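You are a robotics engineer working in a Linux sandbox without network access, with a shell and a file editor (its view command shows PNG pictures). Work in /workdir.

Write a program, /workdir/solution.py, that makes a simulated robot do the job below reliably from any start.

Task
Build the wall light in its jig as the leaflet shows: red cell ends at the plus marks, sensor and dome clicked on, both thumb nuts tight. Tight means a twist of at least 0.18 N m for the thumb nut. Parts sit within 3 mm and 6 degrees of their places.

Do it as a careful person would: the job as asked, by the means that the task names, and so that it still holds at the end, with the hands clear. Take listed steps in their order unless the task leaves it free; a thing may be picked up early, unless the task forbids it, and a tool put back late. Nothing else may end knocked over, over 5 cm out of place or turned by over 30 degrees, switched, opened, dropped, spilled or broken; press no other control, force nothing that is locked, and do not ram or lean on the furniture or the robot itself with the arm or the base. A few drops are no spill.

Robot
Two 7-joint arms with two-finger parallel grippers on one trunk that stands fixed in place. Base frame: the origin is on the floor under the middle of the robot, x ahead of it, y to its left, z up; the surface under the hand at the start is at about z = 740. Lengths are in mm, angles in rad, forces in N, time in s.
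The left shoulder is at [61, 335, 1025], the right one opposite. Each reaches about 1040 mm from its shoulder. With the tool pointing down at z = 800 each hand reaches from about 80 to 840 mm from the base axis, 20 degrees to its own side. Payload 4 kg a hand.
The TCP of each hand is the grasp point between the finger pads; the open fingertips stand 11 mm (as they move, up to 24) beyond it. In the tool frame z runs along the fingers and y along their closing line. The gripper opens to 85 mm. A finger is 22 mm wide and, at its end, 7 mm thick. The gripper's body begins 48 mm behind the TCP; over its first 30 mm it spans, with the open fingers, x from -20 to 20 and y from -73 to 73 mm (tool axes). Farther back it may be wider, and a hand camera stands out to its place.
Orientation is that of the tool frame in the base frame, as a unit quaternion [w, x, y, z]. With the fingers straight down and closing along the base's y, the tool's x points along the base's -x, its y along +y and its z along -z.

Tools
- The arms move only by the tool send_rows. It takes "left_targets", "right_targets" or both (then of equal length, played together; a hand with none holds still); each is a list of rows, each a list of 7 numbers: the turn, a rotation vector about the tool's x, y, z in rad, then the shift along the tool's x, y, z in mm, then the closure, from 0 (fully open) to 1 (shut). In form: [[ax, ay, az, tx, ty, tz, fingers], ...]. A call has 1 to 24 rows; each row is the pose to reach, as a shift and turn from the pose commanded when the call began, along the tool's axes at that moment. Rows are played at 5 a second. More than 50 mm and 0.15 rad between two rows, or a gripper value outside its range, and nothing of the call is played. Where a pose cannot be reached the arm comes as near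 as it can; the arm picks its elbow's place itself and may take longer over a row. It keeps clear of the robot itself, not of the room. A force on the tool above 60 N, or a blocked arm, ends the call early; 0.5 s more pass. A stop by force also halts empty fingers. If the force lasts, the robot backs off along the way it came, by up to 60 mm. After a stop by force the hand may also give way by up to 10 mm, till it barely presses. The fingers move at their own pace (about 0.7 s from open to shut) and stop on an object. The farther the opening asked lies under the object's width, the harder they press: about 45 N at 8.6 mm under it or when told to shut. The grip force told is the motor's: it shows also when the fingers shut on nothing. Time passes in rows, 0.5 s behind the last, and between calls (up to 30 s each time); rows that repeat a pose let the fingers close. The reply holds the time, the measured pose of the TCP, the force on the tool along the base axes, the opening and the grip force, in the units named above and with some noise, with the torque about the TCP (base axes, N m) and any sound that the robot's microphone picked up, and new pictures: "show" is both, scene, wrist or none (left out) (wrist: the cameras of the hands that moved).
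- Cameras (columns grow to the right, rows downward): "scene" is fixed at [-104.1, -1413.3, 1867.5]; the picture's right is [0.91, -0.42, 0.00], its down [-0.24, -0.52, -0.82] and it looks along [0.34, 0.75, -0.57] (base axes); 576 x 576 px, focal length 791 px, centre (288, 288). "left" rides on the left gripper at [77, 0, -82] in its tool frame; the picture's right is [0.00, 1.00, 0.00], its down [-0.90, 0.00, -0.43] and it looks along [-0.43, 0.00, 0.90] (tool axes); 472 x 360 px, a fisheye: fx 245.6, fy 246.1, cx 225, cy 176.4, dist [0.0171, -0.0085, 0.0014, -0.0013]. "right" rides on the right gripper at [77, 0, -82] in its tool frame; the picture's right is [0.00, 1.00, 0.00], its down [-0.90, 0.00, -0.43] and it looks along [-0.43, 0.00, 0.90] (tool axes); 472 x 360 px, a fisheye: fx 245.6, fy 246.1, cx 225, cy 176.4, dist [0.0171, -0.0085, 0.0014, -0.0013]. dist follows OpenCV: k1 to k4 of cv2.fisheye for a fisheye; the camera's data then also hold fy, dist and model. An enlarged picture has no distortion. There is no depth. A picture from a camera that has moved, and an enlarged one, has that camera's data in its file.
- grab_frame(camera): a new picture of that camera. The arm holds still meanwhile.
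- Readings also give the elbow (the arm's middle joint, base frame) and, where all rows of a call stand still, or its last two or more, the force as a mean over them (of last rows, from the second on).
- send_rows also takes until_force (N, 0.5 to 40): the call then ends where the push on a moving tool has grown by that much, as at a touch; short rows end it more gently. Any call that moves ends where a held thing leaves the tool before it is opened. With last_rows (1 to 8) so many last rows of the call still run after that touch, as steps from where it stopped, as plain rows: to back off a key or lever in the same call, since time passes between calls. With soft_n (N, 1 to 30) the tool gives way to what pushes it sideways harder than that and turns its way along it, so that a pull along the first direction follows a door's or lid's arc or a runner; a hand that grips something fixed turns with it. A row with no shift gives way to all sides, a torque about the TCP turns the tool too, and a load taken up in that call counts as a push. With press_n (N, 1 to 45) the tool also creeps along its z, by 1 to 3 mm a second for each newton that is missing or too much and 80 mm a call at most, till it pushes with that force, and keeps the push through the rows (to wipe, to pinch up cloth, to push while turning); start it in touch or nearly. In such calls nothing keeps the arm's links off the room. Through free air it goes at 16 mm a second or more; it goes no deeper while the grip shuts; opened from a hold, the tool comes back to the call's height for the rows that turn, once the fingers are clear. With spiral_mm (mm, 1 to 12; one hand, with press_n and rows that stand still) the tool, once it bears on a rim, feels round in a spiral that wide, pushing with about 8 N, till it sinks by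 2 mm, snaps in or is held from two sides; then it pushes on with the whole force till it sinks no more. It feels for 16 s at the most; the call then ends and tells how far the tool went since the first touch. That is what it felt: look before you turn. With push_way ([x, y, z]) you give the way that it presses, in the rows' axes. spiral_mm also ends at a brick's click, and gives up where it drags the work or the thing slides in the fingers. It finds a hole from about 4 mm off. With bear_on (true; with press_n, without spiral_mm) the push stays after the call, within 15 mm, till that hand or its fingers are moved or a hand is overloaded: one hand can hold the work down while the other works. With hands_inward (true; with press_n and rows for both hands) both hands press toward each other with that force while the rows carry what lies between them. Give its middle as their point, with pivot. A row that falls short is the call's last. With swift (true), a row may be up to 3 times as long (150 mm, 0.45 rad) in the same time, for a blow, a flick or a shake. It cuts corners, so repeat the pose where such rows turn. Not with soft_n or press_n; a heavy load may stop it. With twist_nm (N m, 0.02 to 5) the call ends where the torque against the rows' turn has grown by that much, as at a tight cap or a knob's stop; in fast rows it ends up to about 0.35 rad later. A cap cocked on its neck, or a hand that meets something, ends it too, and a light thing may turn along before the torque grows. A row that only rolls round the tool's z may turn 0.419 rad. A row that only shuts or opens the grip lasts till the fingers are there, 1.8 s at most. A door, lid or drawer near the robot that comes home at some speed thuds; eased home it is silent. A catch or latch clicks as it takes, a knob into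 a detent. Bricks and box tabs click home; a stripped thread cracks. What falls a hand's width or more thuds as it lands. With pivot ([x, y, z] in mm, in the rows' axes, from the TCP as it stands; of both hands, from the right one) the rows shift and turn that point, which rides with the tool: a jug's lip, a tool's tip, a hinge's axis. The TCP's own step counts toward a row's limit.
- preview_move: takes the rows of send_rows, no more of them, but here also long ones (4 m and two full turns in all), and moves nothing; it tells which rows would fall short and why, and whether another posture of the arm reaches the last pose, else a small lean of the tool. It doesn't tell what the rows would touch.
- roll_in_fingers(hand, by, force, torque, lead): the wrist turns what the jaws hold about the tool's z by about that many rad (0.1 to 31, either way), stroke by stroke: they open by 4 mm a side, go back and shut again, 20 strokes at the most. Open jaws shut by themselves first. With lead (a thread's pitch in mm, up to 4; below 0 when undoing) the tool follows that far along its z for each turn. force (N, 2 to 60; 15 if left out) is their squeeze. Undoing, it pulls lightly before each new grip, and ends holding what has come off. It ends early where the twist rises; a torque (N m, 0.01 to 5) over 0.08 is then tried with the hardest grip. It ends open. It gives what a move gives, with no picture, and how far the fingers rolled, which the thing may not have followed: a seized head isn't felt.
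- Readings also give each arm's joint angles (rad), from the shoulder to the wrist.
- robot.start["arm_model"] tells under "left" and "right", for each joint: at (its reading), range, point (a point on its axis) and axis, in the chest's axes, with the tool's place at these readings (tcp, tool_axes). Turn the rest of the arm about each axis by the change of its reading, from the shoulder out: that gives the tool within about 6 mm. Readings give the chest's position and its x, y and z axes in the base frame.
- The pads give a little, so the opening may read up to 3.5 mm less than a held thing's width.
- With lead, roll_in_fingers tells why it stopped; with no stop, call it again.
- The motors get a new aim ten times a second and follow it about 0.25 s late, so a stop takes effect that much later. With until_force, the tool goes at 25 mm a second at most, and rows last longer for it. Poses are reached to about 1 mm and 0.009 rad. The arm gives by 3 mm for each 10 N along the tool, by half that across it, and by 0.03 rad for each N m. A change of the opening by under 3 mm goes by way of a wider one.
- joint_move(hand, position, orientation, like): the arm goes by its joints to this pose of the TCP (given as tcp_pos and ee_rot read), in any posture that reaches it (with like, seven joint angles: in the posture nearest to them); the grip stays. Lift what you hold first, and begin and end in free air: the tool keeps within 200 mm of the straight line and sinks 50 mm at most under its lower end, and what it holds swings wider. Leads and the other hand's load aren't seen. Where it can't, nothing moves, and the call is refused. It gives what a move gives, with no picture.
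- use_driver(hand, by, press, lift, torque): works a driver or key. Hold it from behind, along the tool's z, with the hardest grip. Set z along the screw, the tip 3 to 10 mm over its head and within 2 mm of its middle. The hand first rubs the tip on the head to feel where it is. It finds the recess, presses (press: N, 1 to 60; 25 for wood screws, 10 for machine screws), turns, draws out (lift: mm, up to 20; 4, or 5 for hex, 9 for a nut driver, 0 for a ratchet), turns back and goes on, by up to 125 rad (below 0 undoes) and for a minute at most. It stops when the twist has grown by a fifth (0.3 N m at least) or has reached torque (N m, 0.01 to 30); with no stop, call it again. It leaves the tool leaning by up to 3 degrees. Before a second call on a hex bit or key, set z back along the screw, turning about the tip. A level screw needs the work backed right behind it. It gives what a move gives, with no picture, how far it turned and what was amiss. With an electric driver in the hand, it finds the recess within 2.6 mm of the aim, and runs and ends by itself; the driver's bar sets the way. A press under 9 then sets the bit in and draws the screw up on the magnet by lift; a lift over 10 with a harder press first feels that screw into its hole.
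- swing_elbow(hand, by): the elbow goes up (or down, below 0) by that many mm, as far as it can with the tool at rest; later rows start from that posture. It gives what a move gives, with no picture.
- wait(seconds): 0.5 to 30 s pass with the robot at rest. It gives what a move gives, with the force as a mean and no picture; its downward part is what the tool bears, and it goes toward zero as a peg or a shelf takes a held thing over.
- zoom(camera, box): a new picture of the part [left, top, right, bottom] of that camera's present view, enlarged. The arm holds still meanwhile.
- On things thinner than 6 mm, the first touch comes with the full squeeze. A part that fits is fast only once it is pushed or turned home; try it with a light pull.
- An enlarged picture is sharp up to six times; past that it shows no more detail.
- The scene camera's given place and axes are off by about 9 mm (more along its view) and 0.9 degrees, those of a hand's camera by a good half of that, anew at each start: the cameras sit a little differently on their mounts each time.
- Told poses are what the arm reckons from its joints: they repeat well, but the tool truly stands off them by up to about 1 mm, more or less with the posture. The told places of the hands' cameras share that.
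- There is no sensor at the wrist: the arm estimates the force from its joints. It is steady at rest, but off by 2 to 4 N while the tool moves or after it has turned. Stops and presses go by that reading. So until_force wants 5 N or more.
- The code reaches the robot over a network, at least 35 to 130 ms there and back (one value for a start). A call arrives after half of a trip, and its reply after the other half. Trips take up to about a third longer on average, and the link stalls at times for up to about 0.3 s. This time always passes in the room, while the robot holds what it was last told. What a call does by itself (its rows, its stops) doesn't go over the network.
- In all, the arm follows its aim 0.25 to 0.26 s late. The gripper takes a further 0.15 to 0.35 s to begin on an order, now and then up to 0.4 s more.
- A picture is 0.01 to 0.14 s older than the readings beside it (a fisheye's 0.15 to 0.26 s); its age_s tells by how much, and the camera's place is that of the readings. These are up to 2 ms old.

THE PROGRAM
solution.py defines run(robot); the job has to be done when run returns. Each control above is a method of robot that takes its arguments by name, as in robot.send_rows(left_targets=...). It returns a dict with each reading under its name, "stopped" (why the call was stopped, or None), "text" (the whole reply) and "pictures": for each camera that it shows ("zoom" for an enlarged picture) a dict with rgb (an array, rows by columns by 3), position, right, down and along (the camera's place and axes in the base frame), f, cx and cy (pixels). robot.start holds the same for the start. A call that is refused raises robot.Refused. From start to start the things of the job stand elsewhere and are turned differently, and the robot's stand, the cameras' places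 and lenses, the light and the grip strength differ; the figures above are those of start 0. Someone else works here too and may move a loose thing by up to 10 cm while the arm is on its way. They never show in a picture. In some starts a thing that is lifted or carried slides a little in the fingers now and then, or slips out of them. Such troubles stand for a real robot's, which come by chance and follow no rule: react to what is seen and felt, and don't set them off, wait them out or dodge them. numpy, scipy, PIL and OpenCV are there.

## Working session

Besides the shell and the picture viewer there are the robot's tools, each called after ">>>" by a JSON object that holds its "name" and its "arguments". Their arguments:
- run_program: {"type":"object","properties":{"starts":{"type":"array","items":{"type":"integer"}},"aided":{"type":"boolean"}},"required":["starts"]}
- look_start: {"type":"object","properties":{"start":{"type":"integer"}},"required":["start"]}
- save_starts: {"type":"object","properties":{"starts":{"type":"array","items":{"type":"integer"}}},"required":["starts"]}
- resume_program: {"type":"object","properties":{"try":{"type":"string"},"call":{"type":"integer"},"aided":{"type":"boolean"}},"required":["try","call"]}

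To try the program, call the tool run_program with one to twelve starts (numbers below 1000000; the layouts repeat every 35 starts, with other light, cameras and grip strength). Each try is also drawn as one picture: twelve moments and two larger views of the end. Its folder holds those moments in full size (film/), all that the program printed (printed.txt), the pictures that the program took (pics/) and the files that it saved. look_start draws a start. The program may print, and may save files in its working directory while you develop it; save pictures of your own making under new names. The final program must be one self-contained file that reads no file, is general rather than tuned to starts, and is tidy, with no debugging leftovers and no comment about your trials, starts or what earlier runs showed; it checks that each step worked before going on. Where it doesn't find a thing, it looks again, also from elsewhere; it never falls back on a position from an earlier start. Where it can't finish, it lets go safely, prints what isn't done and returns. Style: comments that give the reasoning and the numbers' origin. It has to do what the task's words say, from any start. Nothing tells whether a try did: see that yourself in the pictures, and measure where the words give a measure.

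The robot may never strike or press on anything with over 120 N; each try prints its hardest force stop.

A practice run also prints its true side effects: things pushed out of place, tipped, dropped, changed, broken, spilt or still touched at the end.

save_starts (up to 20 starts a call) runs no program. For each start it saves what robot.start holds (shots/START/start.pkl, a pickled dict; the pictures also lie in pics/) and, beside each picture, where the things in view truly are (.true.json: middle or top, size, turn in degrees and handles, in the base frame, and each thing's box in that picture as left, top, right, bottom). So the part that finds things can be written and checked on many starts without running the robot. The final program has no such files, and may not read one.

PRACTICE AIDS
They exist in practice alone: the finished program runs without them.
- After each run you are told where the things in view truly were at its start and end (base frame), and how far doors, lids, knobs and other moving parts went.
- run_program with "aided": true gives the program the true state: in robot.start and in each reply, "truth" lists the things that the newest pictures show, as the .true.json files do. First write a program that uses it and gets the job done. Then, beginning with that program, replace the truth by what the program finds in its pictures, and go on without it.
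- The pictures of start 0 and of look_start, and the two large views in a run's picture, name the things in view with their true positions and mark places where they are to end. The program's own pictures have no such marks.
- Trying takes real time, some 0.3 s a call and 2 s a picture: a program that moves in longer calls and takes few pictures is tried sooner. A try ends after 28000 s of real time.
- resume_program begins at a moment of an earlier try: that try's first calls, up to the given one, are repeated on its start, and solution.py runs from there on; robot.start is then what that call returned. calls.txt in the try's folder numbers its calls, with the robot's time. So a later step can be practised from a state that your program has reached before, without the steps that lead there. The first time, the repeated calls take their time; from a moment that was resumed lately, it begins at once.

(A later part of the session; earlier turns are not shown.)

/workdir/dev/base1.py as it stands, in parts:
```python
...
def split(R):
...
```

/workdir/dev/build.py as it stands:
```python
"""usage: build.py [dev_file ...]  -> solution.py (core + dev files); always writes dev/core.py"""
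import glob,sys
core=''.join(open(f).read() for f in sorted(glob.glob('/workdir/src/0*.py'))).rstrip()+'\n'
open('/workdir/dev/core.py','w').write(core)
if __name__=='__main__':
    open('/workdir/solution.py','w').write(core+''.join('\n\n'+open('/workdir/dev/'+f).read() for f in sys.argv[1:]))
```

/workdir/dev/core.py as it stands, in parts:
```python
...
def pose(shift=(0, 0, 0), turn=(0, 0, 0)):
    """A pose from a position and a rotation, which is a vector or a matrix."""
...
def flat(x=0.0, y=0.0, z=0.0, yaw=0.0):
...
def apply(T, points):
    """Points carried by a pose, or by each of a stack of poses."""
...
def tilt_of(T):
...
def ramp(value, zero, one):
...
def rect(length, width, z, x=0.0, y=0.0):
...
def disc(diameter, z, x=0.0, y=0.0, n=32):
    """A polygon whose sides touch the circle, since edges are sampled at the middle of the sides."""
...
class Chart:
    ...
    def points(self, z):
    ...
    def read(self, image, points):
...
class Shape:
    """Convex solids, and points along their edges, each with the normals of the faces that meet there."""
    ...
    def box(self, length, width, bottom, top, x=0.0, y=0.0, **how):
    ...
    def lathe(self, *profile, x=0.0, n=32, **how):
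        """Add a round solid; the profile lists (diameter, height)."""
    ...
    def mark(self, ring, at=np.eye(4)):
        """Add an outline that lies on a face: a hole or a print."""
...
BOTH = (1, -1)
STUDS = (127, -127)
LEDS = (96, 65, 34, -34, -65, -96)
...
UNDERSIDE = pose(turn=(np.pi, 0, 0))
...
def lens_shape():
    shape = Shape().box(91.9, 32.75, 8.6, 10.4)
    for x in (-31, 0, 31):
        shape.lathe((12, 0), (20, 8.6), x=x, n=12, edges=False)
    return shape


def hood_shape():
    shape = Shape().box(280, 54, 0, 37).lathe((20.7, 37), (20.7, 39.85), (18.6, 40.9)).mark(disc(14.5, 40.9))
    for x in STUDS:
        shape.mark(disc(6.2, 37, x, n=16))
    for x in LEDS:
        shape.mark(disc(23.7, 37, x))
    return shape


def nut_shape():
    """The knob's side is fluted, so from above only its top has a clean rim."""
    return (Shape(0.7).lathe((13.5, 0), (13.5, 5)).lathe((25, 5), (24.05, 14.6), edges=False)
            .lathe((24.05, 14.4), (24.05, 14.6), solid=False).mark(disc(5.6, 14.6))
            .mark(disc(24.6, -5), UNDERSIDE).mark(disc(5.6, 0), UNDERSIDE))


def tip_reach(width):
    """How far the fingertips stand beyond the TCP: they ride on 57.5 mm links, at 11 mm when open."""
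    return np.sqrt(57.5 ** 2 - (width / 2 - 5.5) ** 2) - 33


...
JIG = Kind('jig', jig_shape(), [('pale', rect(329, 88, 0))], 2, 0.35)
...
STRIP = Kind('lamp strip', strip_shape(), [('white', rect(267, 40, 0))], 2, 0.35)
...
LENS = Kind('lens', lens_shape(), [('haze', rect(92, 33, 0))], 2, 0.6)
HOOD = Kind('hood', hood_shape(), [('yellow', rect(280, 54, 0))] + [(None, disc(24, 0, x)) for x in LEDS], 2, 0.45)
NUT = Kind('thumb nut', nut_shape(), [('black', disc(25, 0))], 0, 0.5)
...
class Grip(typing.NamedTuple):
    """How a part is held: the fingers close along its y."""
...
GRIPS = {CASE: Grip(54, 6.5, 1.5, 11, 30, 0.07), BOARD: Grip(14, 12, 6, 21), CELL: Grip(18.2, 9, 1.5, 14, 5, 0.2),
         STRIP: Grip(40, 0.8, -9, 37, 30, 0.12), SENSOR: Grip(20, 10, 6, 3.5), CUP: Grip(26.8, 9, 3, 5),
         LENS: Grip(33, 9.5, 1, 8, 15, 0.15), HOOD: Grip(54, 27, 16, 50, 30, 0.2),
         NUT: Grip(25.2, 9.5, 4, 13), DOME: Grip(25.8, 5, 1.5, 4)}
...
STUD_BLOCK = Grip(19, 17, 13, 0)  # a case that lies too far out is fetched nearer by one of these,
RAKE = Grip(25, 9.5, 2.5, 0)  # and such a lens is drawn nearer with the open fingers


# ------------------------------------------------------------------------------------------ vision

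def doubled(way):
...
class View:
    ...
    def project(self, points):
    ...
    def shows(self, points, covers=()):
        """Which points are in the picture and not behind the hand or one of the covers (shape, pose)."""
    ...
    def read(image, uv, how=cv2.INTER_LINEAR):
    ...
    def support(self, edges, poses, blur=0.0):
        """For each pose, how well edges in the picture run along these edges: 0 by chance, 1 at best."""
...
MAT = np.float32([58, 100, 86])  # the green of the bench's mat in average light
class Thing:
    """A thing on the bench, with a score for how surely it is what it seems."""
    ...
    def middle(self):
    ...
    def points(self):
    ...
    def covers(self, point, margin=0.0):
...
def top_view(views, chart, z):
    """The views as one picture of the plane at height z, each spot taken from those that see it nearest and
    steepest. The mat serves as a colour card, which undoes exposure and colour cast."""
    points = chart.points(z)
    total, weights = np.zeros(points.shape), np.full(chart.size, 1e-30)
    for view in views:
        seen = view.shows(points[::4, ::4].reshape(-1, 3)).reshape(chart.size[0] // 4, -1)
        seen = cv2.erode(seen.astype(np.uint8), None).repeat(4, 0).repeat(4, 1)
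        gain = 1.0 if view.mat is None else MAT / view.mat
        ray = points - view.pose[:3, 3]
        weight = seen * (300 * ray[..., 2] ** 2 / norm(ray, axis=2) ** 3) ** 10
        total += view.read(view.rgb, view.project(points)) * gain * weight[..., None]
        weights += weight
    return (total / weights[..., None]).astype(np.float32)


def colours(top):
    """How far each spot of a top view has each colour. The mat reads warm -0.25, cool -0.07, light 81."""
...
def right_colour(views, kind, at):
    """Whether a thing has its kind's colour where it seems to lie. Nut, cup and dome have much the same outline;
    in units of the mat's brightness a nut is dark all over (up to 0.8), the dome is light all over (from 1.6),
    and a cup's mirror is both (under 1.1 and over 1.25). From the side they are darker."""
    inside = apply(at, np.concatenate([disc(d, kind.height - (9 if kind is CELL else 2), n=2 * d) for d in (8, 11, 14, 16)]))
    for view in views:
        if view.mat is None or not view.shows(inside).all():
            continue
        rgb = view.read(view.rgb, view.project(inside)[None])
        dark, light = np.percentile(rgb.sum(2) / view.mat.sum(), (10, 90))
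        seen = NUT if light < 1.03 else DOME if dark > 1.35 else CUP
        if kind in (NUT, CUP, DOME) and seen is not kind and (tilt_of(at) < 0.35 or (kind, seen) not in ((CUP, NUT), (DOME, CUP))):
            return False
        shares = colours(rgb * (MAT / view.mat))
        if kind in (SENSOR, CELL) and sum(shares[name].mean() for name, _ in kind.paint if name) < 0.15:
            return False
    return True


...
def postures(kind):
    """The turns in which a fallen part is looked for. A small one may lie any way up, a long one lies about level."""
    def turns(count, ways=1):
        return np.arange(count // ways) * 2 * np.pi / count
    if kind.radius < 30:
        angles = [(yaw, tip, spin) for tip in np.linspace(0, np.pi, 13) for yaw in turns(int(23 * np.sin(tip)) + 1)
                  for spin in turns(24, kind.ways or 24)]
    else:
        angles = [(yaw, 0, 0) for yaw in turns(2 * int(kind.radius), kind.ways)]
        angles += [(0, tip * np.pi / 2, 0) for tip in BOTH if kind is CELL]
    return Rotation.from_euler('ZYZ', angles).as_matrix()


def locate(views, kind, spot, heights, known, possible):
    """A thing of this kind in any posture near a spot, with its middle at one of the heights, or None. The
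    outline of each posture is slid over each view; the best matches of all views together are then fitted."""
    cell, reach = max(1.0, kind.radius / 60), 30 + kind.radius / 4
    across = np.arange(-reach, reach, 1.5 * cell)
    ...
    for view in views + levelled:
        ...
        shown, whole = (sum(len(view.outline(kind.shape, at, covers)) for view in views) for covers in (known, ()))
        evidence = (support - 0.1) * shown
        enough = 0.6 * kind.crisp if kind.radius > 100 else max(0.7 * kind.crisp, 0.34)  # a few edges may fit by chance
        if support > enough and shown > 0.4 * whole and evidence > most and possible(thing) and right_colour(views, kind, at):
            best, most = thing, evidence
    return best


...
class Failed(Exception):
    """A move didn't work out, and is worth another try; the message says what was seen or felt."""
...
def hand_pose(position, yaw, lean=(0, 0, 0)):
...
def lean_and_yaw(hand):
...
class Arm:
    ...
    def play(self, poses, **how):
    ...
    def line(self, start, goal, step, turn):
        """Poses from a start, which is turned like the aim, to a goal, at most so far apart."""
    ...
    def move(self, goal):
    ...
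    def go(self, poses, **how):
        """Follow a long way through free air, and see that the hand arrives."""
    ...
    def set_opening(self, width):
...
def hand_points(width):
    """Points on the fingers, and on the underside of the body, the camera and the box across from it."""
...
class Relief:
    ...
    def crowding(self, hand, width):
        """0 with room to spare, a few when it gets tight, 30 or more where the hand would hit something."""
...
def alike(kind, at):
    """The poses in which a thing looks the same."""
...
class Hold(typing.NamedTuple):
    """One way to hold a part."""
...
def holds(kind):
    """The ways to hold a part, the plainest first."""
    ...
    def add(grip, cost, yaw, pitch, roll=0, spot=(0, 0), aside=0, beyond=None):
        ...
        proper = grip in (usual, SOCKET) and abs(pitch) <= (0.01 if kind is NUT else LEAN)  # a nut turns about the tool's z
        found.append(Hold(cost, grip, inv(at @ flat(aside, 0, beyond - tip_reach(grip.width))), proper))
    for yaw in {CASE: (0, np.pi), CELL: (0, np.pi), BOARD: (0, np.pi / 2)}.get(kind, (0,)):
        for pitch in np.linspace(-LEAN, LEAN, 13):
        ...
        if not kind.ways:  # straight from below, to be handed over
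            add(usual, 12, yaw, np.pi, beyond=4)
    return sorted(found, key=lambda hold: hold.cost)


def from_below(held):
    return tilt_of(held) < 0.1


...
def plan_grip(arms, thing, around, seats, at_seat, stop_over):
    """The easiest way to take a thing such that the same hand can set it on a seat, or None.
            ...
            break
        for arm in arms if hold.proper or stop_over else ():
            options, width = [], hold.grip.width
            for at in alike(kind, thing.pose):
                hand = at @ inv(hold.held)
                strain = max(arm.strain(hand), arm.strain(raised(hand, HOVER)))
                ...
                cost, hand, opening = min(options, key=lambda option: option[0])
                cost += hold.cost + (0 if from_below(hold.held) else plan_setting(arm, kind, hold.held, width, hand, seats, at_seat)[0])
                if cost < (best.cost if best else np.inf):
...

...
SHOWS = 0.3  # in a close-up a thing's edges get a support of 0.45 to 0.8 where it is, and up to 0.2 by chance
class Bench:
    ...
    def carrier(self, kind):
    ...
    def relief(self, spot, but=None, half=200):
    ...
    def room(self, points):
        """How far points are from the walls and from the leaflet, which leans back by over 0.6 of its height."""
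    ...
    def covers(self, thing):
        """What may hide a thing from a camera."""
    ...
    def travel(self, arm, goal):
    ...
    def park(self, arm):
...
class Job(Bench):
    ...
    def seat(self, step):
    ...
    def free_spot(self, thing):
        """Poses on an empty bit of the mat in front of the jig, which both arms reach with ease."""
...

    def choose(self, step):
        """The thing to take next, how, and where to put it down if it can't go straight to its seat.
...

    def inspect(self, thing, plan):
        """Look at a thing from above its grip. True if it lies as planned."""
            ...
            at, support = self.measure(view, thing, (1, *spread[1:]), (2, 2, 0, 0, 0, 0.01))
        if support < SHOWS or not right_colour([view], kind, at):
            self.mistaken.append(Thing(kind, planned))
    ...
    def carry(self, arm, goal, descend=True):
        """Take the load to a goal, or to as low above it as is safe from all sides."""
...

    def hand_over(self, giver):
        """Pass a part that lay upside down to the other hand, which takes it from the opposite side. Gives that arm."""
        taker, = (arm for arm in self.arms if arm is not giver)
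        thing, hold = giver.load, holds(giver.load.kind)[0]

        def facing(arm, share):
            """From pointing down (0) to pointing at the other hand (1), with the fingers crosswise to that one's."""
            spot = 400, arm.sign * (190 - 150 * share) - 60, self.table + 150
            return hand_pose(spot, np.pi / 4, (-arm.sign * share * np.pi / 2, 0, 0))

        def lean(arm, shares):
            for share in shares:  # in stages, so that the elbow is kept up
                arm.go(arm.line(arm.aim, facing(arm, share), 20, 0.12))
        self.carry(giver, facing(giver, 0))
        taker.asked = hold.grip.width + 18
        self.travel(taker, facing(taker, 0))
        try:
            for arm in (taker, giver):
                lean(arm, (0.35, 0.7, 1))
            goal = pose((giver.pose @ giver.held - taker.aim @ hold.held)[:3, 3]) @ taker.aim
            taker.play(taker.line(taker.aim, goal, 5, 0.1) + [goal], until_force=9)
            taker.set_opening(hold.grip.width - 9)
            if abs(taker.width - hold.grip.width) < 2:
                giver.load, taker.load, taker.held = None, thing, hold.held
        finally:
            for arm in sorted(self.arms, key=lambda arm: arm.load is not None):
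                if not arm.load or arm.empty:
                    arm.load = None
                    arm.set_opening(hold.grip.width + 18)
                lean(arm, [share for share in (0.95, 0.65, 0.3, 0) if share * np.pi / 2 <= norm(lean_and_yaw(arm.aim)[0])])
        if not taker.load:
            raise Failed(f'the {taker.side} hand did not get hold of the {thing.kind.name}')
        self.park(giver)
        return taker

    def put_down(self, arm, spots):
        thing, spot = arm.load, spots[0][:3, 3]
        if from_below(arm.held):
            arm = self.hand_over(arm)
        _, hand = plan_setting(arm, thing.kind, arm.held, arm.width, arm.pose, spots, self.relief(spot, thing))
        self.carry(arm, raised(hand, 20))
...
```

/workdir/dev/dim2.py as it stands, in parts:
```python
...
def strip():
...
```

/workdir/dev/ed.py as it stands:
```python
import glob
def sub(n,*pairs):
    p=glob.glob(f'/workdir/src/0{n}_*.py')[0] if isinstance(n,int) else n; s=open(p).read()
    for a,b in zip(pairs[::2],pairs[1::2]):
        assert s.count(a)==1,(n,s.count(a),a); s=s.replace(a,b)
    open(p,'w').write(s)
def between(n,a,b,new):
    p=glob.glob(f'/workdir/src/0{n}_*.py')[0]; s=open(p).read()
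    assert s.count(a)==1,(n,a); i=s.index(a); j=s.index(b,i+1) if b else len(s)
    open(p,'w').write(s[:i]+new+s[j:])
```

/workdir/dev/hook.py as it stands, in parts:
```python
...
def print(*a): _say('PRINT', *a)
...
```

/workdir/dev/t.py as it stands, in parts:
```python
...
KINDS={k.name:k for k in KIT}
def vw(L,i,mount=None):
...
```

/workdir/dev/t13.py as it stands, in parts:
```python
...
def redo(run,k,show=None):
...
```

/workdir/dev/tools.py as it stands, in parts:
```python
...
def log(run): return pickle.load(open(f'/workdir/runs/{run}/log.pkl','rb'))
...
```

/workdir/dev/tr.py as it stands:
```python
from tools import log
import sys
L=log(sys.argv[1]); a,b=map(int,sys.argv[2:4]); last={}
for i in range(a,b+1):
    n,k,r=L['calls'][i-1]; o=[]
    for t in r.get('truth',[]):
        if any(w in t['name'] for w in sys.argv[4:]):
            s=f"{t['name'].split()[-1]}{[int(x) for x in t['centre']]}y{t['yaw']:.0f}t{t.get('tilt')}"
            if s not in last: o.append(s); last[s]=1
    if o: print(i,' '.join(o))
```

View /workdir/tmp/m.png

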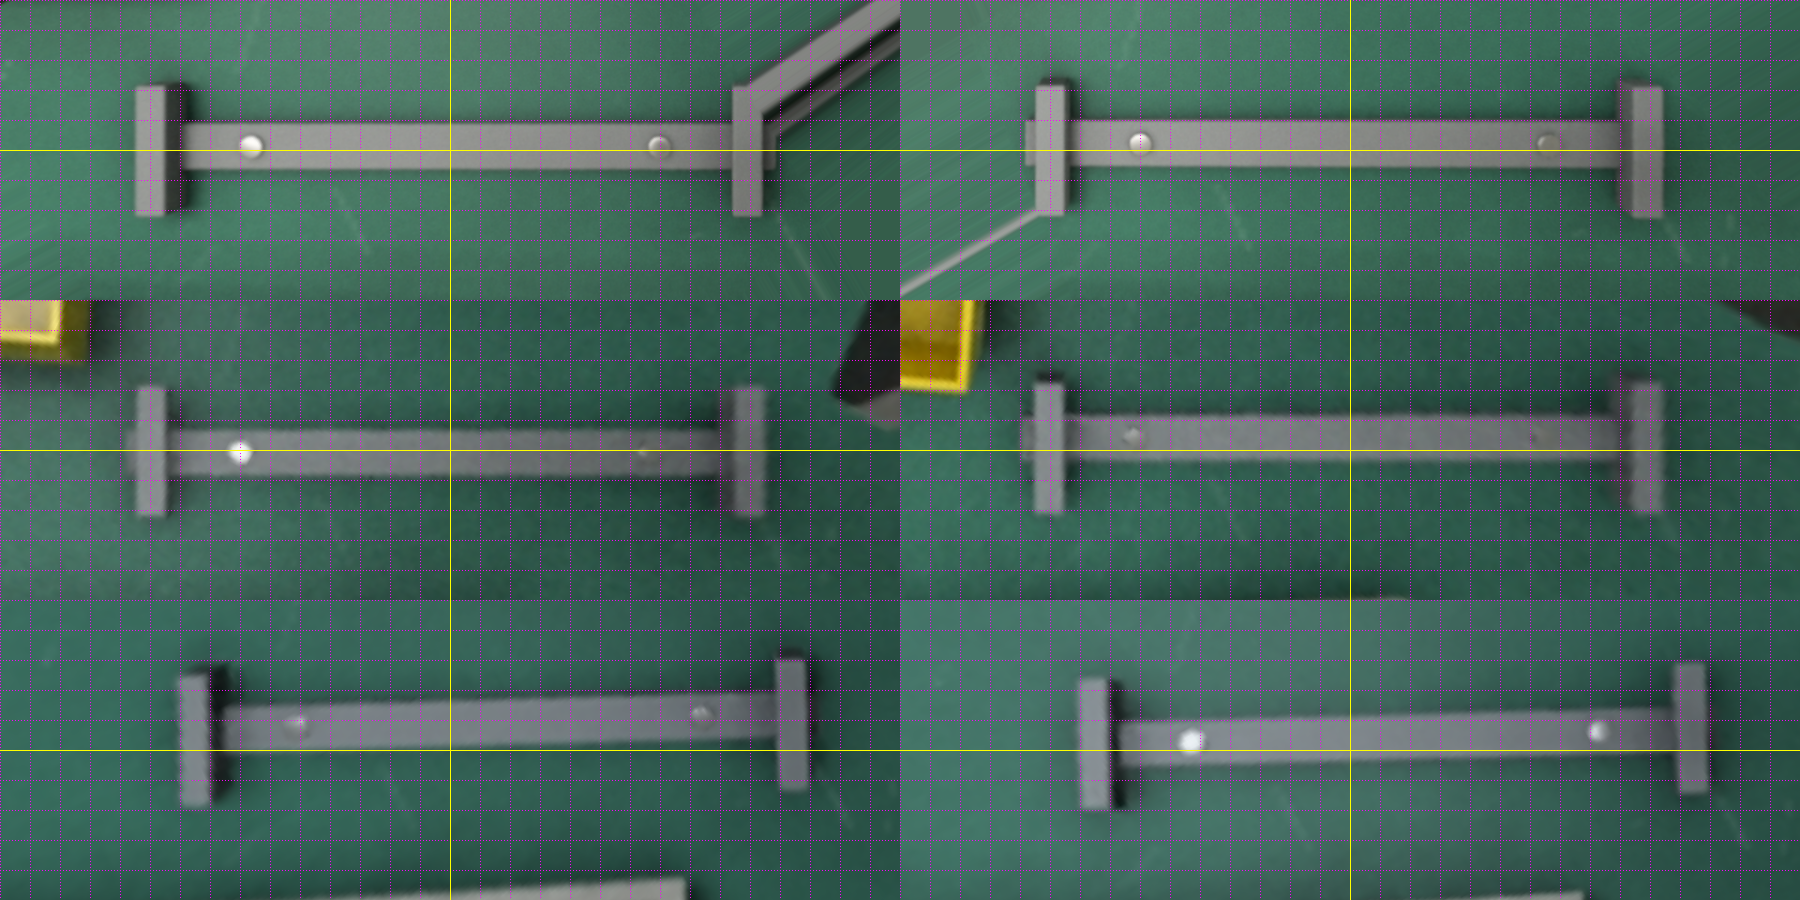

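```bash
cd /workdir/dev; python - <<'E'
from ed import *
sub(2,'''        shape.lathe((12, 0), (20, 8.6), x=x, n=12, edges=False)
''','''        shape.lathe((12, 0), (20, 8.6), x=x, n=16)
''',
'''    shape = Shape().box(280, 54, 0, 37).lathe((20.7, 37), (20.7, 39.85), (18.6, 40.9)).mark(disc(14.5, 40.9))
    for x in STUDS:
        shape.mark(disc(6.2, 37, x, n=16))
    for x in LEDS:
        shape.mark(disc(23.7, 37, x))
''','''    shape = Shape().box(280, 54, 0, 37, solid=False).box(280, 54, 35, 37, edges=False).mark(rect(275, 49, 0), UNDERSIDE)
    shape.lathe((20.7, 37), (20.7, 39.85), (18.6, 40.9)).mark(disc(14.5, 40.9))
    for a, x in zip(BOTH, STUDS):
        shape.box(280, 2.4, 0, 35, y=25.8 * a, edges=False).box(2.4, 54, 0, 35, 138.8 * a, edges=False)
        shape.mark(disc(6.2, 37, x, n=16))
    for x in LEDS:
        shape.mark(disc(23.7, 37, x)).mark(disc(23.7, -35, x), UNDERSIDE)
''')
sub(4,'''A small one may lie any way up, a long one lies about level."""''','''A small one may lie any way up, a long one lies on a face."""''',
'''        angles = [(yaw, 0, 0) for yaw in turns(2 * int(kind.radius), kind.ways)]
''','''        angles = [(yaw, roll, np.pi / 2) for roll in (0, *TURNED.get(kind, ())) for yaw in turns(2 * int(kind.radius), kind.ways)]
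''',
'''    for view in views:
        if view.mat is None or not view.shows(inside).all():
''','''    if kind is LENS:  # the strip's stand has edges like it, but the mat shows between them
        inside = apply(at, [(x, y, 10) for x in range(-40, 41, 8) for y in range(-12, 13, 4)])
    for view in views:
        if view.mat is None or not view.shows(inside).all():
''',
'''            return False
    return True
''','''            return False
        if kind is LENS and shares['mat'].mean() > 0.3:
            return False
    return True
''')
sub(2,'''RAKE = Grip(25, 9.5, 2.5, 0)  # and such a lens is drawn nearer with the open fingers
''','''RAKE = Grip(25, 9.5, 2.5, 0)  # and such a lens is drawn nearer with the open fingers
# Long parts that have rolled over by these angles are taken off their middle, which is left to the other hand.
TURNED = {STRIP: {np.pi: Grip(40, 0.8, -3, 0, 35)}, LENS: {np.pi: Grip(19, 7, 6, 0, 31)},
          HOOD: {np.pi: Grip(54, 10, 0, 0, 35), **{side * np.pi / 2: Grip(37, 18.5, 25, 0, 35) for side in BOTH}}}
''')
E
python build.py; cat > t31.py <<'E'
from t import *
import glob
r=[]
for d in sorted(glob.glob('/workdir/runs/02[68]_start*')+glob.glob('/workdir/runs/031_start*')):
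    run=d.split('/')[-1]; L=log(run); o=[]
    for f in L['fits']:
        if f['kind']=='lens' and f['spread'][0]==9 and f['match']>0.3:
            v=vw(L,f['view']); inside=apply(f['at'], [(x, y, 10) for x in range(-40, 41, 8) for y in range(-12, 13, 4)])
            if v.mat is None: continue
            rgb=v.read(v.rgb,v.project(inside)[None])*(MAT/v.mat); w=((rgb[...,0]-rgb[...,1])/(rgb[...,0]+rgb[...,1]+10))
            o.append(f"{colours(rgb)['mat'].mean():.2f}/{np.percentile(w,30):.2f}")
    print(run,*o)
E
python t31.py; python t30.py 031_start30 7; python t30.py 031_start30 9;  python t30.py 031_start3 8; python t30.py 031_start29 4; python t30.py 031_start31 8
```

```text
026_start12 0.00/-0.07 0.00/-0.05
026_start15 0.00/-0.02 0.00/-0.04
026_start17 0.00/-0.05 0.00/-0.03
026_start19 0.00/-0.06 0.00/-0.07
026_start2 0.00/-0.06 0.00/-0.06
026_start7 0.00/-0.08 0.00/-0.01 0.00/-0.08 0.00/-0.01 0.00/-0.03
026_start8 0.00/-0.03 0.00/-0.07
026_start9 0.00/-0.05 0.00/-0.03
028_start16 0.00/-0.05 0.00/-0.08
028_start20 0.00/-0.01 0.00/-0.07
028_start22 0.00/-0.03 0.00/-0.01
028_start24
031_start24 0.00/-0.08 0.00/0.00
031_start25 0.00/-0.05 0.00/-0.03 0.00/-0.04
031_start28 0.00/-0.03 0.00/-0.00
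031_start29 0.00/-0.01 0.00/-0.04 0.00/-0.06
031_start3 0.00/-0.03 0.00/-0.04 0.00/-0.01 0.00/-0.01
031_start30 0.00/-0.01 0.00/-0.07
031_start31 0.00/-0.06 0.00/-0.08 0.00/0.01
031_start33 0.00/-0.07 0.00/-0.01
[503.  121.6 749.6] tilt=36 yaw=90 sup=0.15/0.42 shown=325/595 ev=18 True True
[474.1 118.1 750.2] tilt=171 yaw=103 sup=0.51/0.42 shown=1195/1195 ev=490 True True
[474.1 118.2 750.2] tilt=171 yaw=103 sup=0.51/0.42 shown=1195/1195 ev=490 True True
[474.1 118.1 750.2] tilt=171 yaw=103 sup=0.51/0.42 shown=1195/1195 ev=490 True True
[474.1 118.1 750.2] tilt=171 yaw=103 sup=0.51/0.42 shown=1195/1195 ev=490 True True
[475.3 118.5 741.3] tilt=8 yaw=103 sup=0.62/0.42 shown=523/523 ev=274 False True
[475.3 118.5 741.3] tilt=8 yaw=103 sup=0.62/0.42 shown=523/523 ev=274 False True
031_start30 7 lens [470. 123. 748.] [474.1 118.1 750.2] tilt=171 m=0.85 [([475.0, 118.0, 750.0], 171)] 10s
[738.8  95.9 744. ] tilt=13 yaw=91 sup=0.44/0.42 shown=523/523 ev=176 True False
[738.8  95.9 744. ] tilt=13 yaw=91 sup=0.44/0.42 shown=523/523 ev=176 True False
[736.5  95.8 753. ] tilt=165 yaw=91 sup=0.23/0.42 shown=1111/1111 ev=140 True False
[723.3  90.4 742.9] tilt=12 yaw=-90 sup=0.46/0.42 shown=523/523 ev=190 True False
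[723.5  89.7 739.7] tilt=9 yaw=91 sup=0.45/0.42 shown=595/595 ev=209 False False
[723.3  90.3 742.6] tilt=11 yaw=-90 sup=0.46/0.42 shown=523/523 ev=189 True False
[736.6  95.7 752.8] tilt=165 yaw=-89 sup=0.23/0.42 shown=1111/1111 ev=140 True False
031_start30 9 lens [712. 138. 748.] None [] 9s
[582.7 204.8 784.8] tilt=1 yaw=90 sup=0.41/0.42 shown=630/630 ev=192 True True
[582.7 204.8 784.8] tilt=1 yaw=90 sup=0.41/0.42 shown=630/630 ev=192 True True
[580.4 164.8 779.3] tilt=14 yaw=95 sup=0.33/0.42 shown=447/523 ev=103 True True
[579.6 204.1 779.2] tilt=11 yaw=-88 sup=0.40/0.42 shown=567/595 ev=172 True True
[578.9 171.3 778. ] tilt=162 yaw=87 sup=0.22/0.42 shown=363/1171 ev=44 True True
[579.4 167.3 780.1] tilt=172 yaw=90 sup=0.21/0.42 shown=513/1183 ev=55 True True
[579.9 207.7 772.3] tilt=18 yaw=-95 sup=0.28/0.42 shown=366/595 ev=64 True True
031_start3 8 lens [585. 205. 785.] None [([583.0, 205.0, 786.0], 0)] 9s
[692.6 -69.8 729.5] tilt=18 yaw=86 sup=0.49/0.27 shown=2006/2006 ev=784 False True
[696.9 -70.4 759.2] tilt=179 yaw=-95 sup=0.72/0.27 shown=2028/2028 ev=1255 True True
[696.9 -70.4 759.2] tilt=179 yaw=-95 sup=0.72/0.27 shown=2028/2028 ev=1255 True True
[696.9 -70.4 759.2] tilt=179 yaw=-95 sup=0.72/0.27 shown=2028/2028 ev=1255 True True
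[696.9 -70.4 759.2] tilt=179 yaw=-95 sup=0.72/0.27 shown=2028/2028 ev=1255 True True
[696.9 -70.4 759.2] tilt=179 yaw=-95 sup=0.72/0.27 shown=2028/2028 ev=1256 True True
[696.9 -70.4 759.2] tilt=179 yaw=-95 sup=0.72/0.27 shown=2028/2028 ev=1256 True True
031_start29 4 hood [705. -82. 748.] [696.9 -70.4 759.2] tilt=179 m=1.60 [([697.0, -71.0, 761.0], 180)] 21s
[391.8  41.  776.8] tilt=0 yaw=85 sup=0.25/0.27 shown=2008/2008 ev=300 True True
[381.5  41.8 766.3] tilt=90 yaw=-95 sup=0.78/0.27 shown=1536/1536 ev=1043 True True
[381.5  41.8 766.3] tilt=90 yaw=-95 sup=0.78/0.27 shown=1536/1536 ev=1042 True True
[385.6  41.7 766.1] tilt=90 yaw=-94 sup=0.66/0.27 shown=1640/1640 ev=926 True True
[385.6  41.6 766.1] tilt=90 yaw=-94 sup=0.66/0.27 shown=1640/1640 ev=926 True True
[381.5  41.8 766.3] tilt=90 yaw=-95 sup=0.78/0.27 shown=1536/1536 ev=1042 True True
[381.5  41.8 766.3] tilt=90 yaw=-95 sup=0.78/0.27 shown=1536/1536 ev=1042 True True
031_start31 8 hood [376.  62. 748.] [381.5  41.8 766.3] tilt=90 m=1.73 [([385.0, 41.0, 767.0], 90)] 16s
```

```bash
cd /workdir/dev; python - <<'E'
from ed import *
between(2,'def nut_shape():','def tip_reach','''def nut_shape():
    shape = Shape(0.7).lathe((13.5, 0), (13.5, 5)).lathe((25, 5), (24.05, 14.6))
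    return shape.mark(disc(24.05, 14.6)).mark(disc(5.6, 14.6)).mark(disc(5.6, 0), UNDERSIDE)  # the clean top rim counts twice


''')
sub(4,'''        enough = 0.6 * kind.crisp if kind.radius > 100 else max(0.7 * kind.crisp, 0.34)  # a few edges may fit by chance
''','''        enough = clarity(kind, at) * (0.6 * kind.crisp if kind.radius > 40 else max(0.7 * kind.crisp, 0.34))
''','''def locate(views,''','''def clarity(kind, at):
    """A tipped nut shows a fluted outline and black edges on black, which get half the usual support."""
    return 0.5 if kind is NUT and tilt_of(at) > 0.35 else 1


def locate(views,''')
sub(8,'''        if support < SHOWS or not right_colour''','''        if support < SHOWS * clarity(kind, at) or not right_colour''')
E
python build.py; python t30.py 031_start25 6 | sort -t= -k6 -n | tail -4; cat > t32.py <<'E'
"""replay all exams of runs, print those that differ from the logged result"""
from t import *
import glob,io,contextlib,t13
for pat in sys.argv[1:]:
  for d in sorted(glob.glob(f'/workdir/runs/{pat}')):
    run=d.split('/')[-1]; L=log(run); t13.log=lambda r: L; same=0
    for k,e in enumerate(L.get('exams',[])[:16]):
        got=[]; ex=Job.examine
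        Job.examine=lambda *a: (got.append(ex(*a)),got[-1])[1]
        s=io.StringIO()
        with contextlib.redirect_stdout(s): t13.redo(run,k)
        Job.examine=ex; r=got[0]; old=None if e['at'] is None else Thing(KINDS[e['kind']],e['at'])
        if (r is None)!=(old is None) or r and (norm(r.middle-old.middle)>2 or abs(tilt_of(r.pose)-tilt_of(old.pose))>0.15):
            print(s.getvalue().strip(),'WAS',old and f'{old.middle.round(1)} tilt={np.degrees(tilt_of(old.pose)):.0f}',flush=True)
        else: same+=1
    print(run,'same',same,flush=True)
E
(python t32.py '031_*' '02[68]_*' > ../tmp/t32a.txt 2>&1 &) ; (python t32.py '02[459]_*' > ../tmp/t32b.txt 2>&1 &); cat t8.py t22.py
```

```text
[ 544.  -189.6  750.7] tilt=28 yaw=33 sup=0.16/0.17 shown=636/636 ev=36 True True
[ 544.5 -190.5  747.1] tilt=17 yaw=57 sup=0.17/0.35 shown=636/636 ev=46 True True
[ 546.4 -189.6  753.3] tilt=91 yaw=-79 sup=0.19/0.17 shown=669/669 ev=62 True True
[ 541.9 -187.6  751.8] tilt=89 yaw=5 sup=0.26/0.17 shown=678/678 ev=106 True True
from t import *
NAMES={'back case':CASE,'light hood':HOOD,'lamp strip':STRIP,'lithium cell':CELL,'driver board':BOARD,'reflector cup':CUP,'triple lens':LENS,'sensor block':SENSOR,'sensor dome':DOME,'thumb nut':NUT}
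class Rb: pass
def mk(s):
    r=Rb(); r.start=pickle.load(open(f'../shots/{s}/start.pkl','rb')); j=Job(r)
    j.loose=[Thing(NAMES[t['name']],flat(*t['centre'][:2],740+RESTS_AT.get(NAMES[t['name']],0),np.radians(t['yaw']))) for t in truth(s) if t['name'] in NAMES]
    st=[t for t in j.loose if t.kind is STRIP][0]
    J=flat(*(st.pose[:2,3]-[183,100]),746,-np.pi/2); jx,jy=J[:2,3]; P=j.chart.points(0)
    j.fixed=[Thing(JIG,J)]
    j.room_map=np.minimum(np.maximum(jx+235-P[...,0],abs(P[...,1]-jy)-212),np.minimum(jx+458-P[...,0],jy+630-P[...,1]))
    return j
if __name__=='__main__':
  for s in range(int(sys.argv[1]),35,2):
    j=mk(s); out=[]
    for step in STEPS:
        th,p,spots=j.choose(step)
        if not th:
            c=[t for t in j.loose if t.kind is step.kind]
            if not c: continue
            th=c[0]; out.append(f'{th.kind.name} NONE {th.middle.round()} {np.degrees(yaw_of(th.pose)):.0f}')
        else:
            l=np.degrees(lean_and_yaw(inv(p.hold.held))[0])
            if p.hold.grip is not GRIPS[th.kind] or p.cost>9 or spots or abs(p.hand[2,1])>.01: out.append(f'{th.kind.name.split()[-1]} {p.arm.side[0]} c{p.cost:.0f} r{np.degrees(p.hand[2,1]):.0f} p{np.degrees(p.hand[2,0]):.0f}'+(' STOP' if spots else '')+(f' w{p.hold.grip.width:.0f}' if p.hold.grip is not GRIPS[th.kind] else '')+(f' {th.middle.round()}' if p.cost>14 else ''))
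        th.pose=j.seat(step); j.loose.remove(th); j.fixed.append(th)
    print(s,j.fixed[0].pose[:2,3].astype(int),' | '.join(out),flush=True)
from t import *
import glob
NAME={'back case':'back case','light hood':'hood','lamp strip':'lamp strip','lithium cell':'cell','driver board':'driver board','reflector cup':'reflector cup','triple lens':'lens','sensor block':'sensor','sensor dome':'dome','thumb nut':'thumb nut'}
def start_truth(L,s):
    T={tuple(np.round(t['centre'][:2])):NAME[t['name']] for t in truth(s%35) if t['name'] in NAME}
    for r in [L['start']]+[c[2] for c in L['calls'][:5]]:
        for t in r.get('truth') or []:
            if t['name'] in NAME and all(norm(np.subtract(t['centre'][:2],k))>3 for k in T): T[tuple(np.round(t['centre'][:2]))]=NAME[t['name']]
    return T
def survey(run):
    R=Replay(run); j=Job(R); got=[]
    f0=core.find_things
    def f(views,wanted,*a): got[:]=[views]; return f0(views,wanted,*a)
    core.find_things=f
    for a in j.arms: a.joints=abs(a.joints)*0+0.5
    try: j.survey()
    finally: core.find_things=f0
    return j,got[0]
if __name__=='__main__':
    seen=set()
    for d in sorted(sum((glob.glob(f'/workdir/runs/{a}_*') for a in sys.argv[1:]),[]))[::-1]:
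        run=d.split('/')[-1]; s=int(run.split('start')[1])
        if s in seen: continue
        seen.add(s); j,views=survey(run); T=start_truth(log(run),s); o=[]
        pickle.dump((views,T),open(f'/workdir/tmp/sv_{s}.pkl','wb'))
        for t in j.loose:
            k=min(T,key=lambda k:norm(t.middle[:2]-k))
            if norm(t.middle[:2]-k)>10 or T[k]!=t.kind.name: o.append(f'BAD {t.kind.name}{t.middle[:2].round()}{t.score:.2f}')
            elif t.score<1.5: o.append(f'{t.kind.name}{t.score:.2f}')
        print(run,len(j.loose),len(T),o,flush=True)
```

```bash
cd /workdir/dev; python - <<'E'
from ed import *
between(2,'TURNED = {',None,'''TURNED = {STRIP: {np.pi: Grip(40, 0.8, 4.6, 0, 35)}, LENS: {np.pi: Grip(19, 7, 8, 0, 31)},
          HOOD: {np.pi: Grip(54, 10, 20, 0, 35), **{side * np.pi / 2: Grip(37, 18.5, 18.5, 0, 35) for side in BOTH}}}


''')
sub(6,'''        found.append(Hold(cost, grip, inv(at @ flat(aside, 0, beyond - tip_reach(grip.width))), proper))
''','''        hand = at @ flat(aside, 0, beyond - tip_reach(grip.width))
        body = apply(hand, hand_points(round(grip.width))[1])
        if not ((body > kind.corners.min(0) - 3) & (body < kind.corners.max(0) + 3)).all(1).any():
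            found.append(Hold(cost, grip, inv(hand), proper))
''','''            add(usual, 12, yaw, np.pi, beyond=4)
''','''            add(usual, 12, yaw, np.pi, beyond=4)
        for (roll, grip), side in itertools.product(TURNED.get(kind, {}).items(), BOTH):
            add(grip, 12, yaw, 0, roll, (side * grip.slide, 0), beyond=grip.tips - grip.middle)
''','''def from_below(held):
    return tilt_of(held) < 0.1
''','''def rolled_over(held):
    """Whether a part is held from straight below, or by its top and bottom: then it takes both hands to right it."""
    return max(held[2, 2], abs(held[1, 2])) > 0.99
''','''        for arm in arms if hold.proper or stop_over else ():
            options, width''','''        for arm in arms if hold.proper or stop_over else ():
            if arm.sign * hold.held[1, 2] < -0.9:  # its top would face away from the other hand
                continue
            options, width''','0 if from_below(hold.held)','0 if rolled_over(hold.held)')
between(8,'    def hand_over(','    def put_down(','''    def hand_over(self, giver):
        """Pass a part that has rolled over to the other hand, which takes it from its top. Gives that arm."""
        taker, = (arm for arm in self.arms if arm is not giver)
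        thing, grip = giver.load, GRIPS[giver.load.kind]
        held = holds(thing.kind)[0].held @ flat(grip.slide * np.sign(inv(giver.held)[0, 3]))
        angle, yaw = (np.pi - tilt_of(giver.held)) / 2, 0 if grip.slide else np.pi / 4  # side by side, or else crosswise

        def facing(arm, share):
            """From pointing down (0) to pointing at the spot where the hands meet (1)."""
            spot = 400, arm.sign * 150 * (1 - share) - 60, self.table + 150
            return hand_pose(spot, yaw, (-arm.sign * share * angle, 0, 0)) @ flat(z=-65 * share)

        def lean(arm, shares):
            for share in shares:  # in stages, so that the elbow is kept up
                arm.go(arm.line(arm.aim, facing(arm, share), 20, 0.12))
        self.carry(giver, facing(giver, 0))
        taker.asked = grip.width + 18
        self.travel(taker, facing(taker, 0))
        try:
            for arm in (taker, giver):
                lean(arm, (0.35, 0.7, 1))
            goal = pose((giver.pose @ giver.held - taker.aim @ held)[:3, 3]) @ taker.aim
            taker.move(goal @ flat(z=-55))
            taker.play(taker.line(taker.aim, goal, 5, 0.1) + [goal], until_force=9)
            taker.set_opening(grip.width - 9)
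            if abs(taker.width - grip.width) < 2:
                giver.load, taker.load, taker.held = None, thing, held
        finally:
            for arm in sorted(self.arms, key=lambda arm: arm.load is not None):
                if not arm.load or arm.empty:
                    arm.load = None
                    arm.set_opening(grip.width + 12)
                    arm.move(arm.aim @ flat(z=-55))
                lean(arm, [share for share in (0.65, 0.3, 0) if share * angle <= norm(lean_and_yaw(arm.aim)[0])])
        if not taker.load:
            raise Failed(f'the {taker.side} hand did not get hold of the {thing.kind.name}')
        self.park(giver)
        return taker

''')
sub(8,'if from_below(arm.held):','if rolled_over(arm.held):')
between(8,'    def choose(','    def inspect(','''    def easiest(self, things, step):
        """(cost, one of these things, how to take it, where to put it down if it can't go straight to the seat)."""
        options = [(np.inf, None, None, None)]
        for stop_over in (False, True):
            for thing in things:
                if stop_over:
                    seats = self.free_spot(thing)
                elif thing.kind is step.kind and tilt_of(thing.pose) < 0.35:
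                    seats = alike(step.kind, self.seat(step))
                else:
                    continue
                spot = seats[0][:3, 3]
                plan = plan_grip(self.arms, thing, self.relief(thing.middle, thing), seats, self.relief(spot, thing), stop_over)
                if plan:
                    doubt, detour = 10 * ramp(thing.score, 1.6, 1.2), 6 + 100 * (norm(spot - thing.middle) < 40)
                    options.append((plan.cost + doubt + detour * stop_over, thing, plan, seats if stop_over else None))
            if any(option[0] < (8 if step.kind.radius < 100 else 30) for option in options):
                break
        return min(options, key=lambda option: option[0])

    def choose(self, step):
        """The next move. What has fallen on the jig comes first, and so does what leaves the fingers no room."""
        strays = [thing for thing in self.loose if self.carrier(JIG).covers(thing.middle)]
        things = sorted(strays, key=lambda thing: thing.points[:, 2].max())[-1:]
        best = _, first, plan, _ = self.easiest(things or [thing for thing in self.loose if thing.kind is step.kind], step)
        if first and self.relief(first.middle, first).crowding(plan.hand, plan.opening) > 15:
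            fingers = apply(plan.hand, hand_points(round(plan.opening))[0])
            near = [thing for thing in self.loose if thing is not first and any(thing.covers(point, 2) for point in fingers)]
            best = min(best, self.easiest(near, step), key=lambda option: option[0])
        return best[1:]

''')
E
sleep 420; cat ../tmp/t32a.txt ../tmp/t32b.txt
```

```text
031_start24 11 lens [ 650. -151.  748.] [ 650.8 -159.6  753.9] tilt=159 m=0.67 [([648.0, -159.0, 747.0], 19)] 8s WAS [ 647.6 -159.3  744.5] tilt=16
031_start24 12 lens [ 649. -159.  745.] [ 650.7 -159.5  753.5] tilt=167 m=0.73 [([648.0, -159.0, 747.0], 19)] 9s WAS [ 648.8 -159.6  745.6] tilt=15
031_start24 13 lens [ 649. -159.  745.] [ 650.6 -159.5  754.3] tilt=167 m=0.73 [([648.0, -159.0, 747.0], 19)] 10s WAS [ 648.7 -159.7  746.1] tilt=13
031_start24 14 lens [ 649. -160.  745.] [ 651.1 -159.4  753.8] tilt=159 m=0.69 [([648.0, -159.0, 747.0], 19)] 9s WAS [ 647.9 -159.3  744.3] tilt=17
031_start24 15 lens [ 650. -160.  745.] [ 647.7 -159.3  743.5] tilt=17 m=1.08 [([648.0, -159.0, 747.0], 19)] 10s WAS [ 648.  -159.6  745.1] tilt=26
031_start24 same 11
031_start25 6 thumb nut [ 542. -187.  748.] [ 541.9 -187.6  751.8] tilt=89 m=0.51 [] 2s WAS None
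031_start25 8 thumb nut [ 529. -161.  816.] [ 542.  -187.3  752.1] tilt=90 m=0.55 [] 2s WAS None
031_start25 same 13
031_start28 4 lens [ 629. -205.  745.] [ 629.7 -206.   755.2] tilt=161 m=0.66 [([627.0, -205.0, 747.0], 20)] 12s WAS [ 627.  -205.2  747.2] tilt=19
031_start28 5 lens [ 632. -210.  748.] [ 632.8 -208.8  755.5] tilt=156 m=0.67 [([630.0, -208.0, 748.0], 25)] 11s WAS [ 629.4 -208.   747.6] tilt=24
031_start28 7 lens [ 632. -209.  745.] [ 632.8 -208.8  755.8] tilt=156 m=0.72 [([630.0, -208.0, 748.0], 25)] 12s WAS [ 629.5 -208.1  748. ] tilt=24
031_start28 8 lens [ 631. -208.  745.] [ 633.7 -208.9  756.7] tilt=152 m=0.63 [([630.0, -208.0, 748.0], 26)] 10s WAS [ 630.  -208.5  749.9] tilt=28
031_start28 9 lens [ 632. -208.  745.] [ 632.9 -208.7  755.5] tilt=154 m=0.65 [([630.0, -208.0, 748.0], 26)] 14s WAS [ 629.2 -207.4  746.6] tilt=25
031_start28 10 lens [ 631. -208.  745.] [ 633.2 -208.8  756.4] tilt=155 m=0.70 [([630.0, -208.0, 748.0], 26)] 12s WAS [ 629.7 -208.1  748.6] tilt=25
031_start28 11 lens [ 631. -208.  745.] [ 633.2 -208.9  755.5] tilt=155 m=0.74 [([630.0, -208.0, 748.0], 26)] 11s WAS [ 629.6 -208.2  747.9] tilt=26
031_start28 12 lens [ 631. -208.  745.] [ 633.5 -208.8  755.4] tilt=155 m=0.71 [([630.0, -208.0, 748.0], 26)] 9s WAS [ 629.9 -208.1  747.8] tilt=26
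031_start28 13 lens [ 631. -208.  745.] [ 632.9 -208.7  755. ] tilt=155 m=0.73 [([630.0, -208.0, 748.0], 26)] 12s WAS [ 629.3 -207.9  747.2] tilt=26
031_start28 14 lens [ 631. -208.  745.] [ 633.5 -208.8  755.7] tilt=155 m=0.70 [([630.0, -208.0, 748.0], 26)] 12s WAS [ 630.  -208.2  747.8] tilt=25
031_start28 15 lens [ 631. -208.  745.] [ 633.4 -208.7  755.7] tilt=155 m=0.74 [([630.0, -208.0, 748.0], 26)] 11s WAS [ 629.9 -208.   747.9] tilt=25
031_start28 same 5
031_start29 4 hood [705. -82. 748.] [696.9 -70.4 759.2] tilt=179 m=1.60 [([697.0, -71.0, 761.0], 180)] 21s WAS None
024_start0 same 2
024_start18 0 driver board [633.  65. 746.] None [] 15s WAS [623.7  35.2 757.5] tilt=115
024_start18 1 driver board [624.  35. 758.] None [] 14s WAS [619.1  13.2 752.8] tilt=114
024_start18 2 driver board [633.  65. 746.] None [] 16s WAS [619.   32.5 749.6] tilt=115
024_start18 6 driver board [ 633. -135.  746.] None [] 16s WAS [ 607.8 -110.1  770.2] tilt=74
024_start18 8 driver board [ 633. -135.  746.] None [] 18s WAS [ 624.2 -118.4  774.9] tilt=105
024_start18 same 8
024_start26 same 0
024_start34 12 reflector cup [768.  29. 748.] None [] 2s WAS [762.8  60.9 752. ] tilt=77
024_start34 same 15
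025_start1 same 1
025_start18 same 0
025_start2 6 sensor [ 588. -522.  748.] None [] 7s WAS [ 589.9 -519.6  753. ] tilt=162
025_start2 7 sensor [416.   6. 748.] None [] 6s WAS [415.8   7.2 751.2] tilt=109
025_start2 8 sensor [416.   3. 748.] None [] 6s WAS [419.5   6.2 753.9] tilt=153
025_start2 same 13
025_start23 same 0
025_start4 same 14
025_start5 same 0
025_start6 same 2
025_start9 2 lamp strip [714. 139. 748.] [664.6 103.8 748.5] tilt=177 m=1.22 [] 15s WAS None
```

```bash
cd /workdir/dev; python - <<'E'
from ed import *
sub(4,'''        evidence = (support - 0.1) * shown
''','''        evidence = (support - (0.3 if kind is LENS else 0.1)) * shown  # a lens's cones show faintly through it too
''')
E
sleep 500; tail -n +21 ../tmp/t32a.txt; tail -n +21 ../tmp/t32b.txt; grep -E "FAULT|EXAMINE" ../runs/025_start9/out.txt | head -8; python tr.py 025_start9 100 140 strip | tail -5
```

```text
031_start28 same 5
031_start29 4 hood [705. -82. 748.] [696.9 -70.4 759.2] tilt=179 m=1.60 [([697.0, -71.0, 761.0], 180)] 21s WAS None
031_start29 same 9
031_start3 7 lens [634. 174. 748.] [583.  204.9 785.6] tilt=0 m=0.71 [([583.0, 205.0, 786.0], 0)] 7s WAS None
031_start3 8 lens [585. 205. 785.] [582.7 204.8 784.8] tilt=1 m=0.68 [([583.0, 205.0, 786.0], 0)] 8s WAS None
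031_start3 same 14
031_start30 7 lens [470. 123. 748.] [474.1 118.1 750.2] tilt=171 m=0.85 [([475.0, 118.0, 750.0], 171)] 9s WAS None
031_start30 9 lens [712. 138. 748.] None [] 8s WAS [723.3  90.4 742.9] tilt=12
031_start30 11 lens [474. 107. 748.] [474.5 117.8 750.6] tilt=171 m=0.96 [([475.0, 118.0, 750.0], 171), ([534.0, 107.0, 786.0], 0)] 10s WAS [475.8 117.7 742. ] tilt=9
031_start30 12 lens [475. 117. 745.] [474.7 118.3 750.7] tilt=172 m=0.81 [([475.0, 118.0, 750.0], 171), ([533.0, 106.0, 786.0], 0)] 10s WAS None
031_start30 14 lens [712. 111. 748.] None [] 8s WAS [706.4  93.2 752.6] tilt=46
031_start30 15 lens [473. 122. 748.] [474.3 118.2 749.5] tilt=172 m=0.90 [([475.0, 118.0, 750.0], 171), ([533.0, 106.0, 786.0], 0)] 10s WAS None
031_start30 same 10
031_start31 8 hood [376.  62. 748.] [381.5  41.8 766.3] tilt=90 m=1.73 [([385.0, 41.0, 767.0], 90)] 15s WAS None
031_start31 11 hood [583.  65. 746.] [551.7 107.6 820.6] tilt=91 m=0.71 [] 16s WAS None
031_start31 14 hood [368. -32. 748.] [380.5  41.6 766.6] tilt=90 m=1.46 [] 14s WAS None
031_start31 15 hood [384. 126. 748.] [386.   41.4 766.3] tilt=90 m=1.34 [] 14s WAS None
031_start31 same 12
025_start9 2 lamp strip [714. 139. 748.] [664.6 103.8 748.5] tilt=177 m=1.22 [] 15s WAS None
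025_start9 same 15
029_start4 8 dome [464.  24. 748.] [465.6  26.5 749.4] tilt=178 m=0.94 [] 2s WAS None
029_start4 same 15
[21 48] EXAMINE#0 v15 back case [678.  46. 748.] -> None cpu=17
[27 73] EXAMINE#1 v18 back case [631. 174. 748.] -> [638.5  96.6 776.6] tilt=3 m=1.07 cpu=22
[122 258] EXAMINE#2 v47 lamp strip [714. 139. 748.] -> None cpu=10
[126 273] EXAMINE#3 v49 lamp strip [626. 106. 748.] -> [623.2  92.9 743.1] tilt=0 m=1.69 cpu=16
[170 354] EXAMINE#4 v63 reflector cup [452.  89. 748.] -> [452.3  88.9 748. ] tilt=0 m=1.33 cpu=2
[206 416] EXAMINE#5 v75 reflector cup [ 623. -420.  748.] -> None cpu=1
[210 422] EXAMINE#6 v77 reflector cup [ 649. -464.  748.] -> None cpu=1
[215 432] EXAMINE#7 v79 reflector cup [532. -86. 746.] -> None cpu=2
136 strip[532, 40, 831]y-90t0
137 strip[533, 39, 796]y-90t0
138 strip[532, 39, 798]y-90t0
139 strip[533, 39, 796]y-90t1
140 strip[533, 39, 798]y-90t1
```

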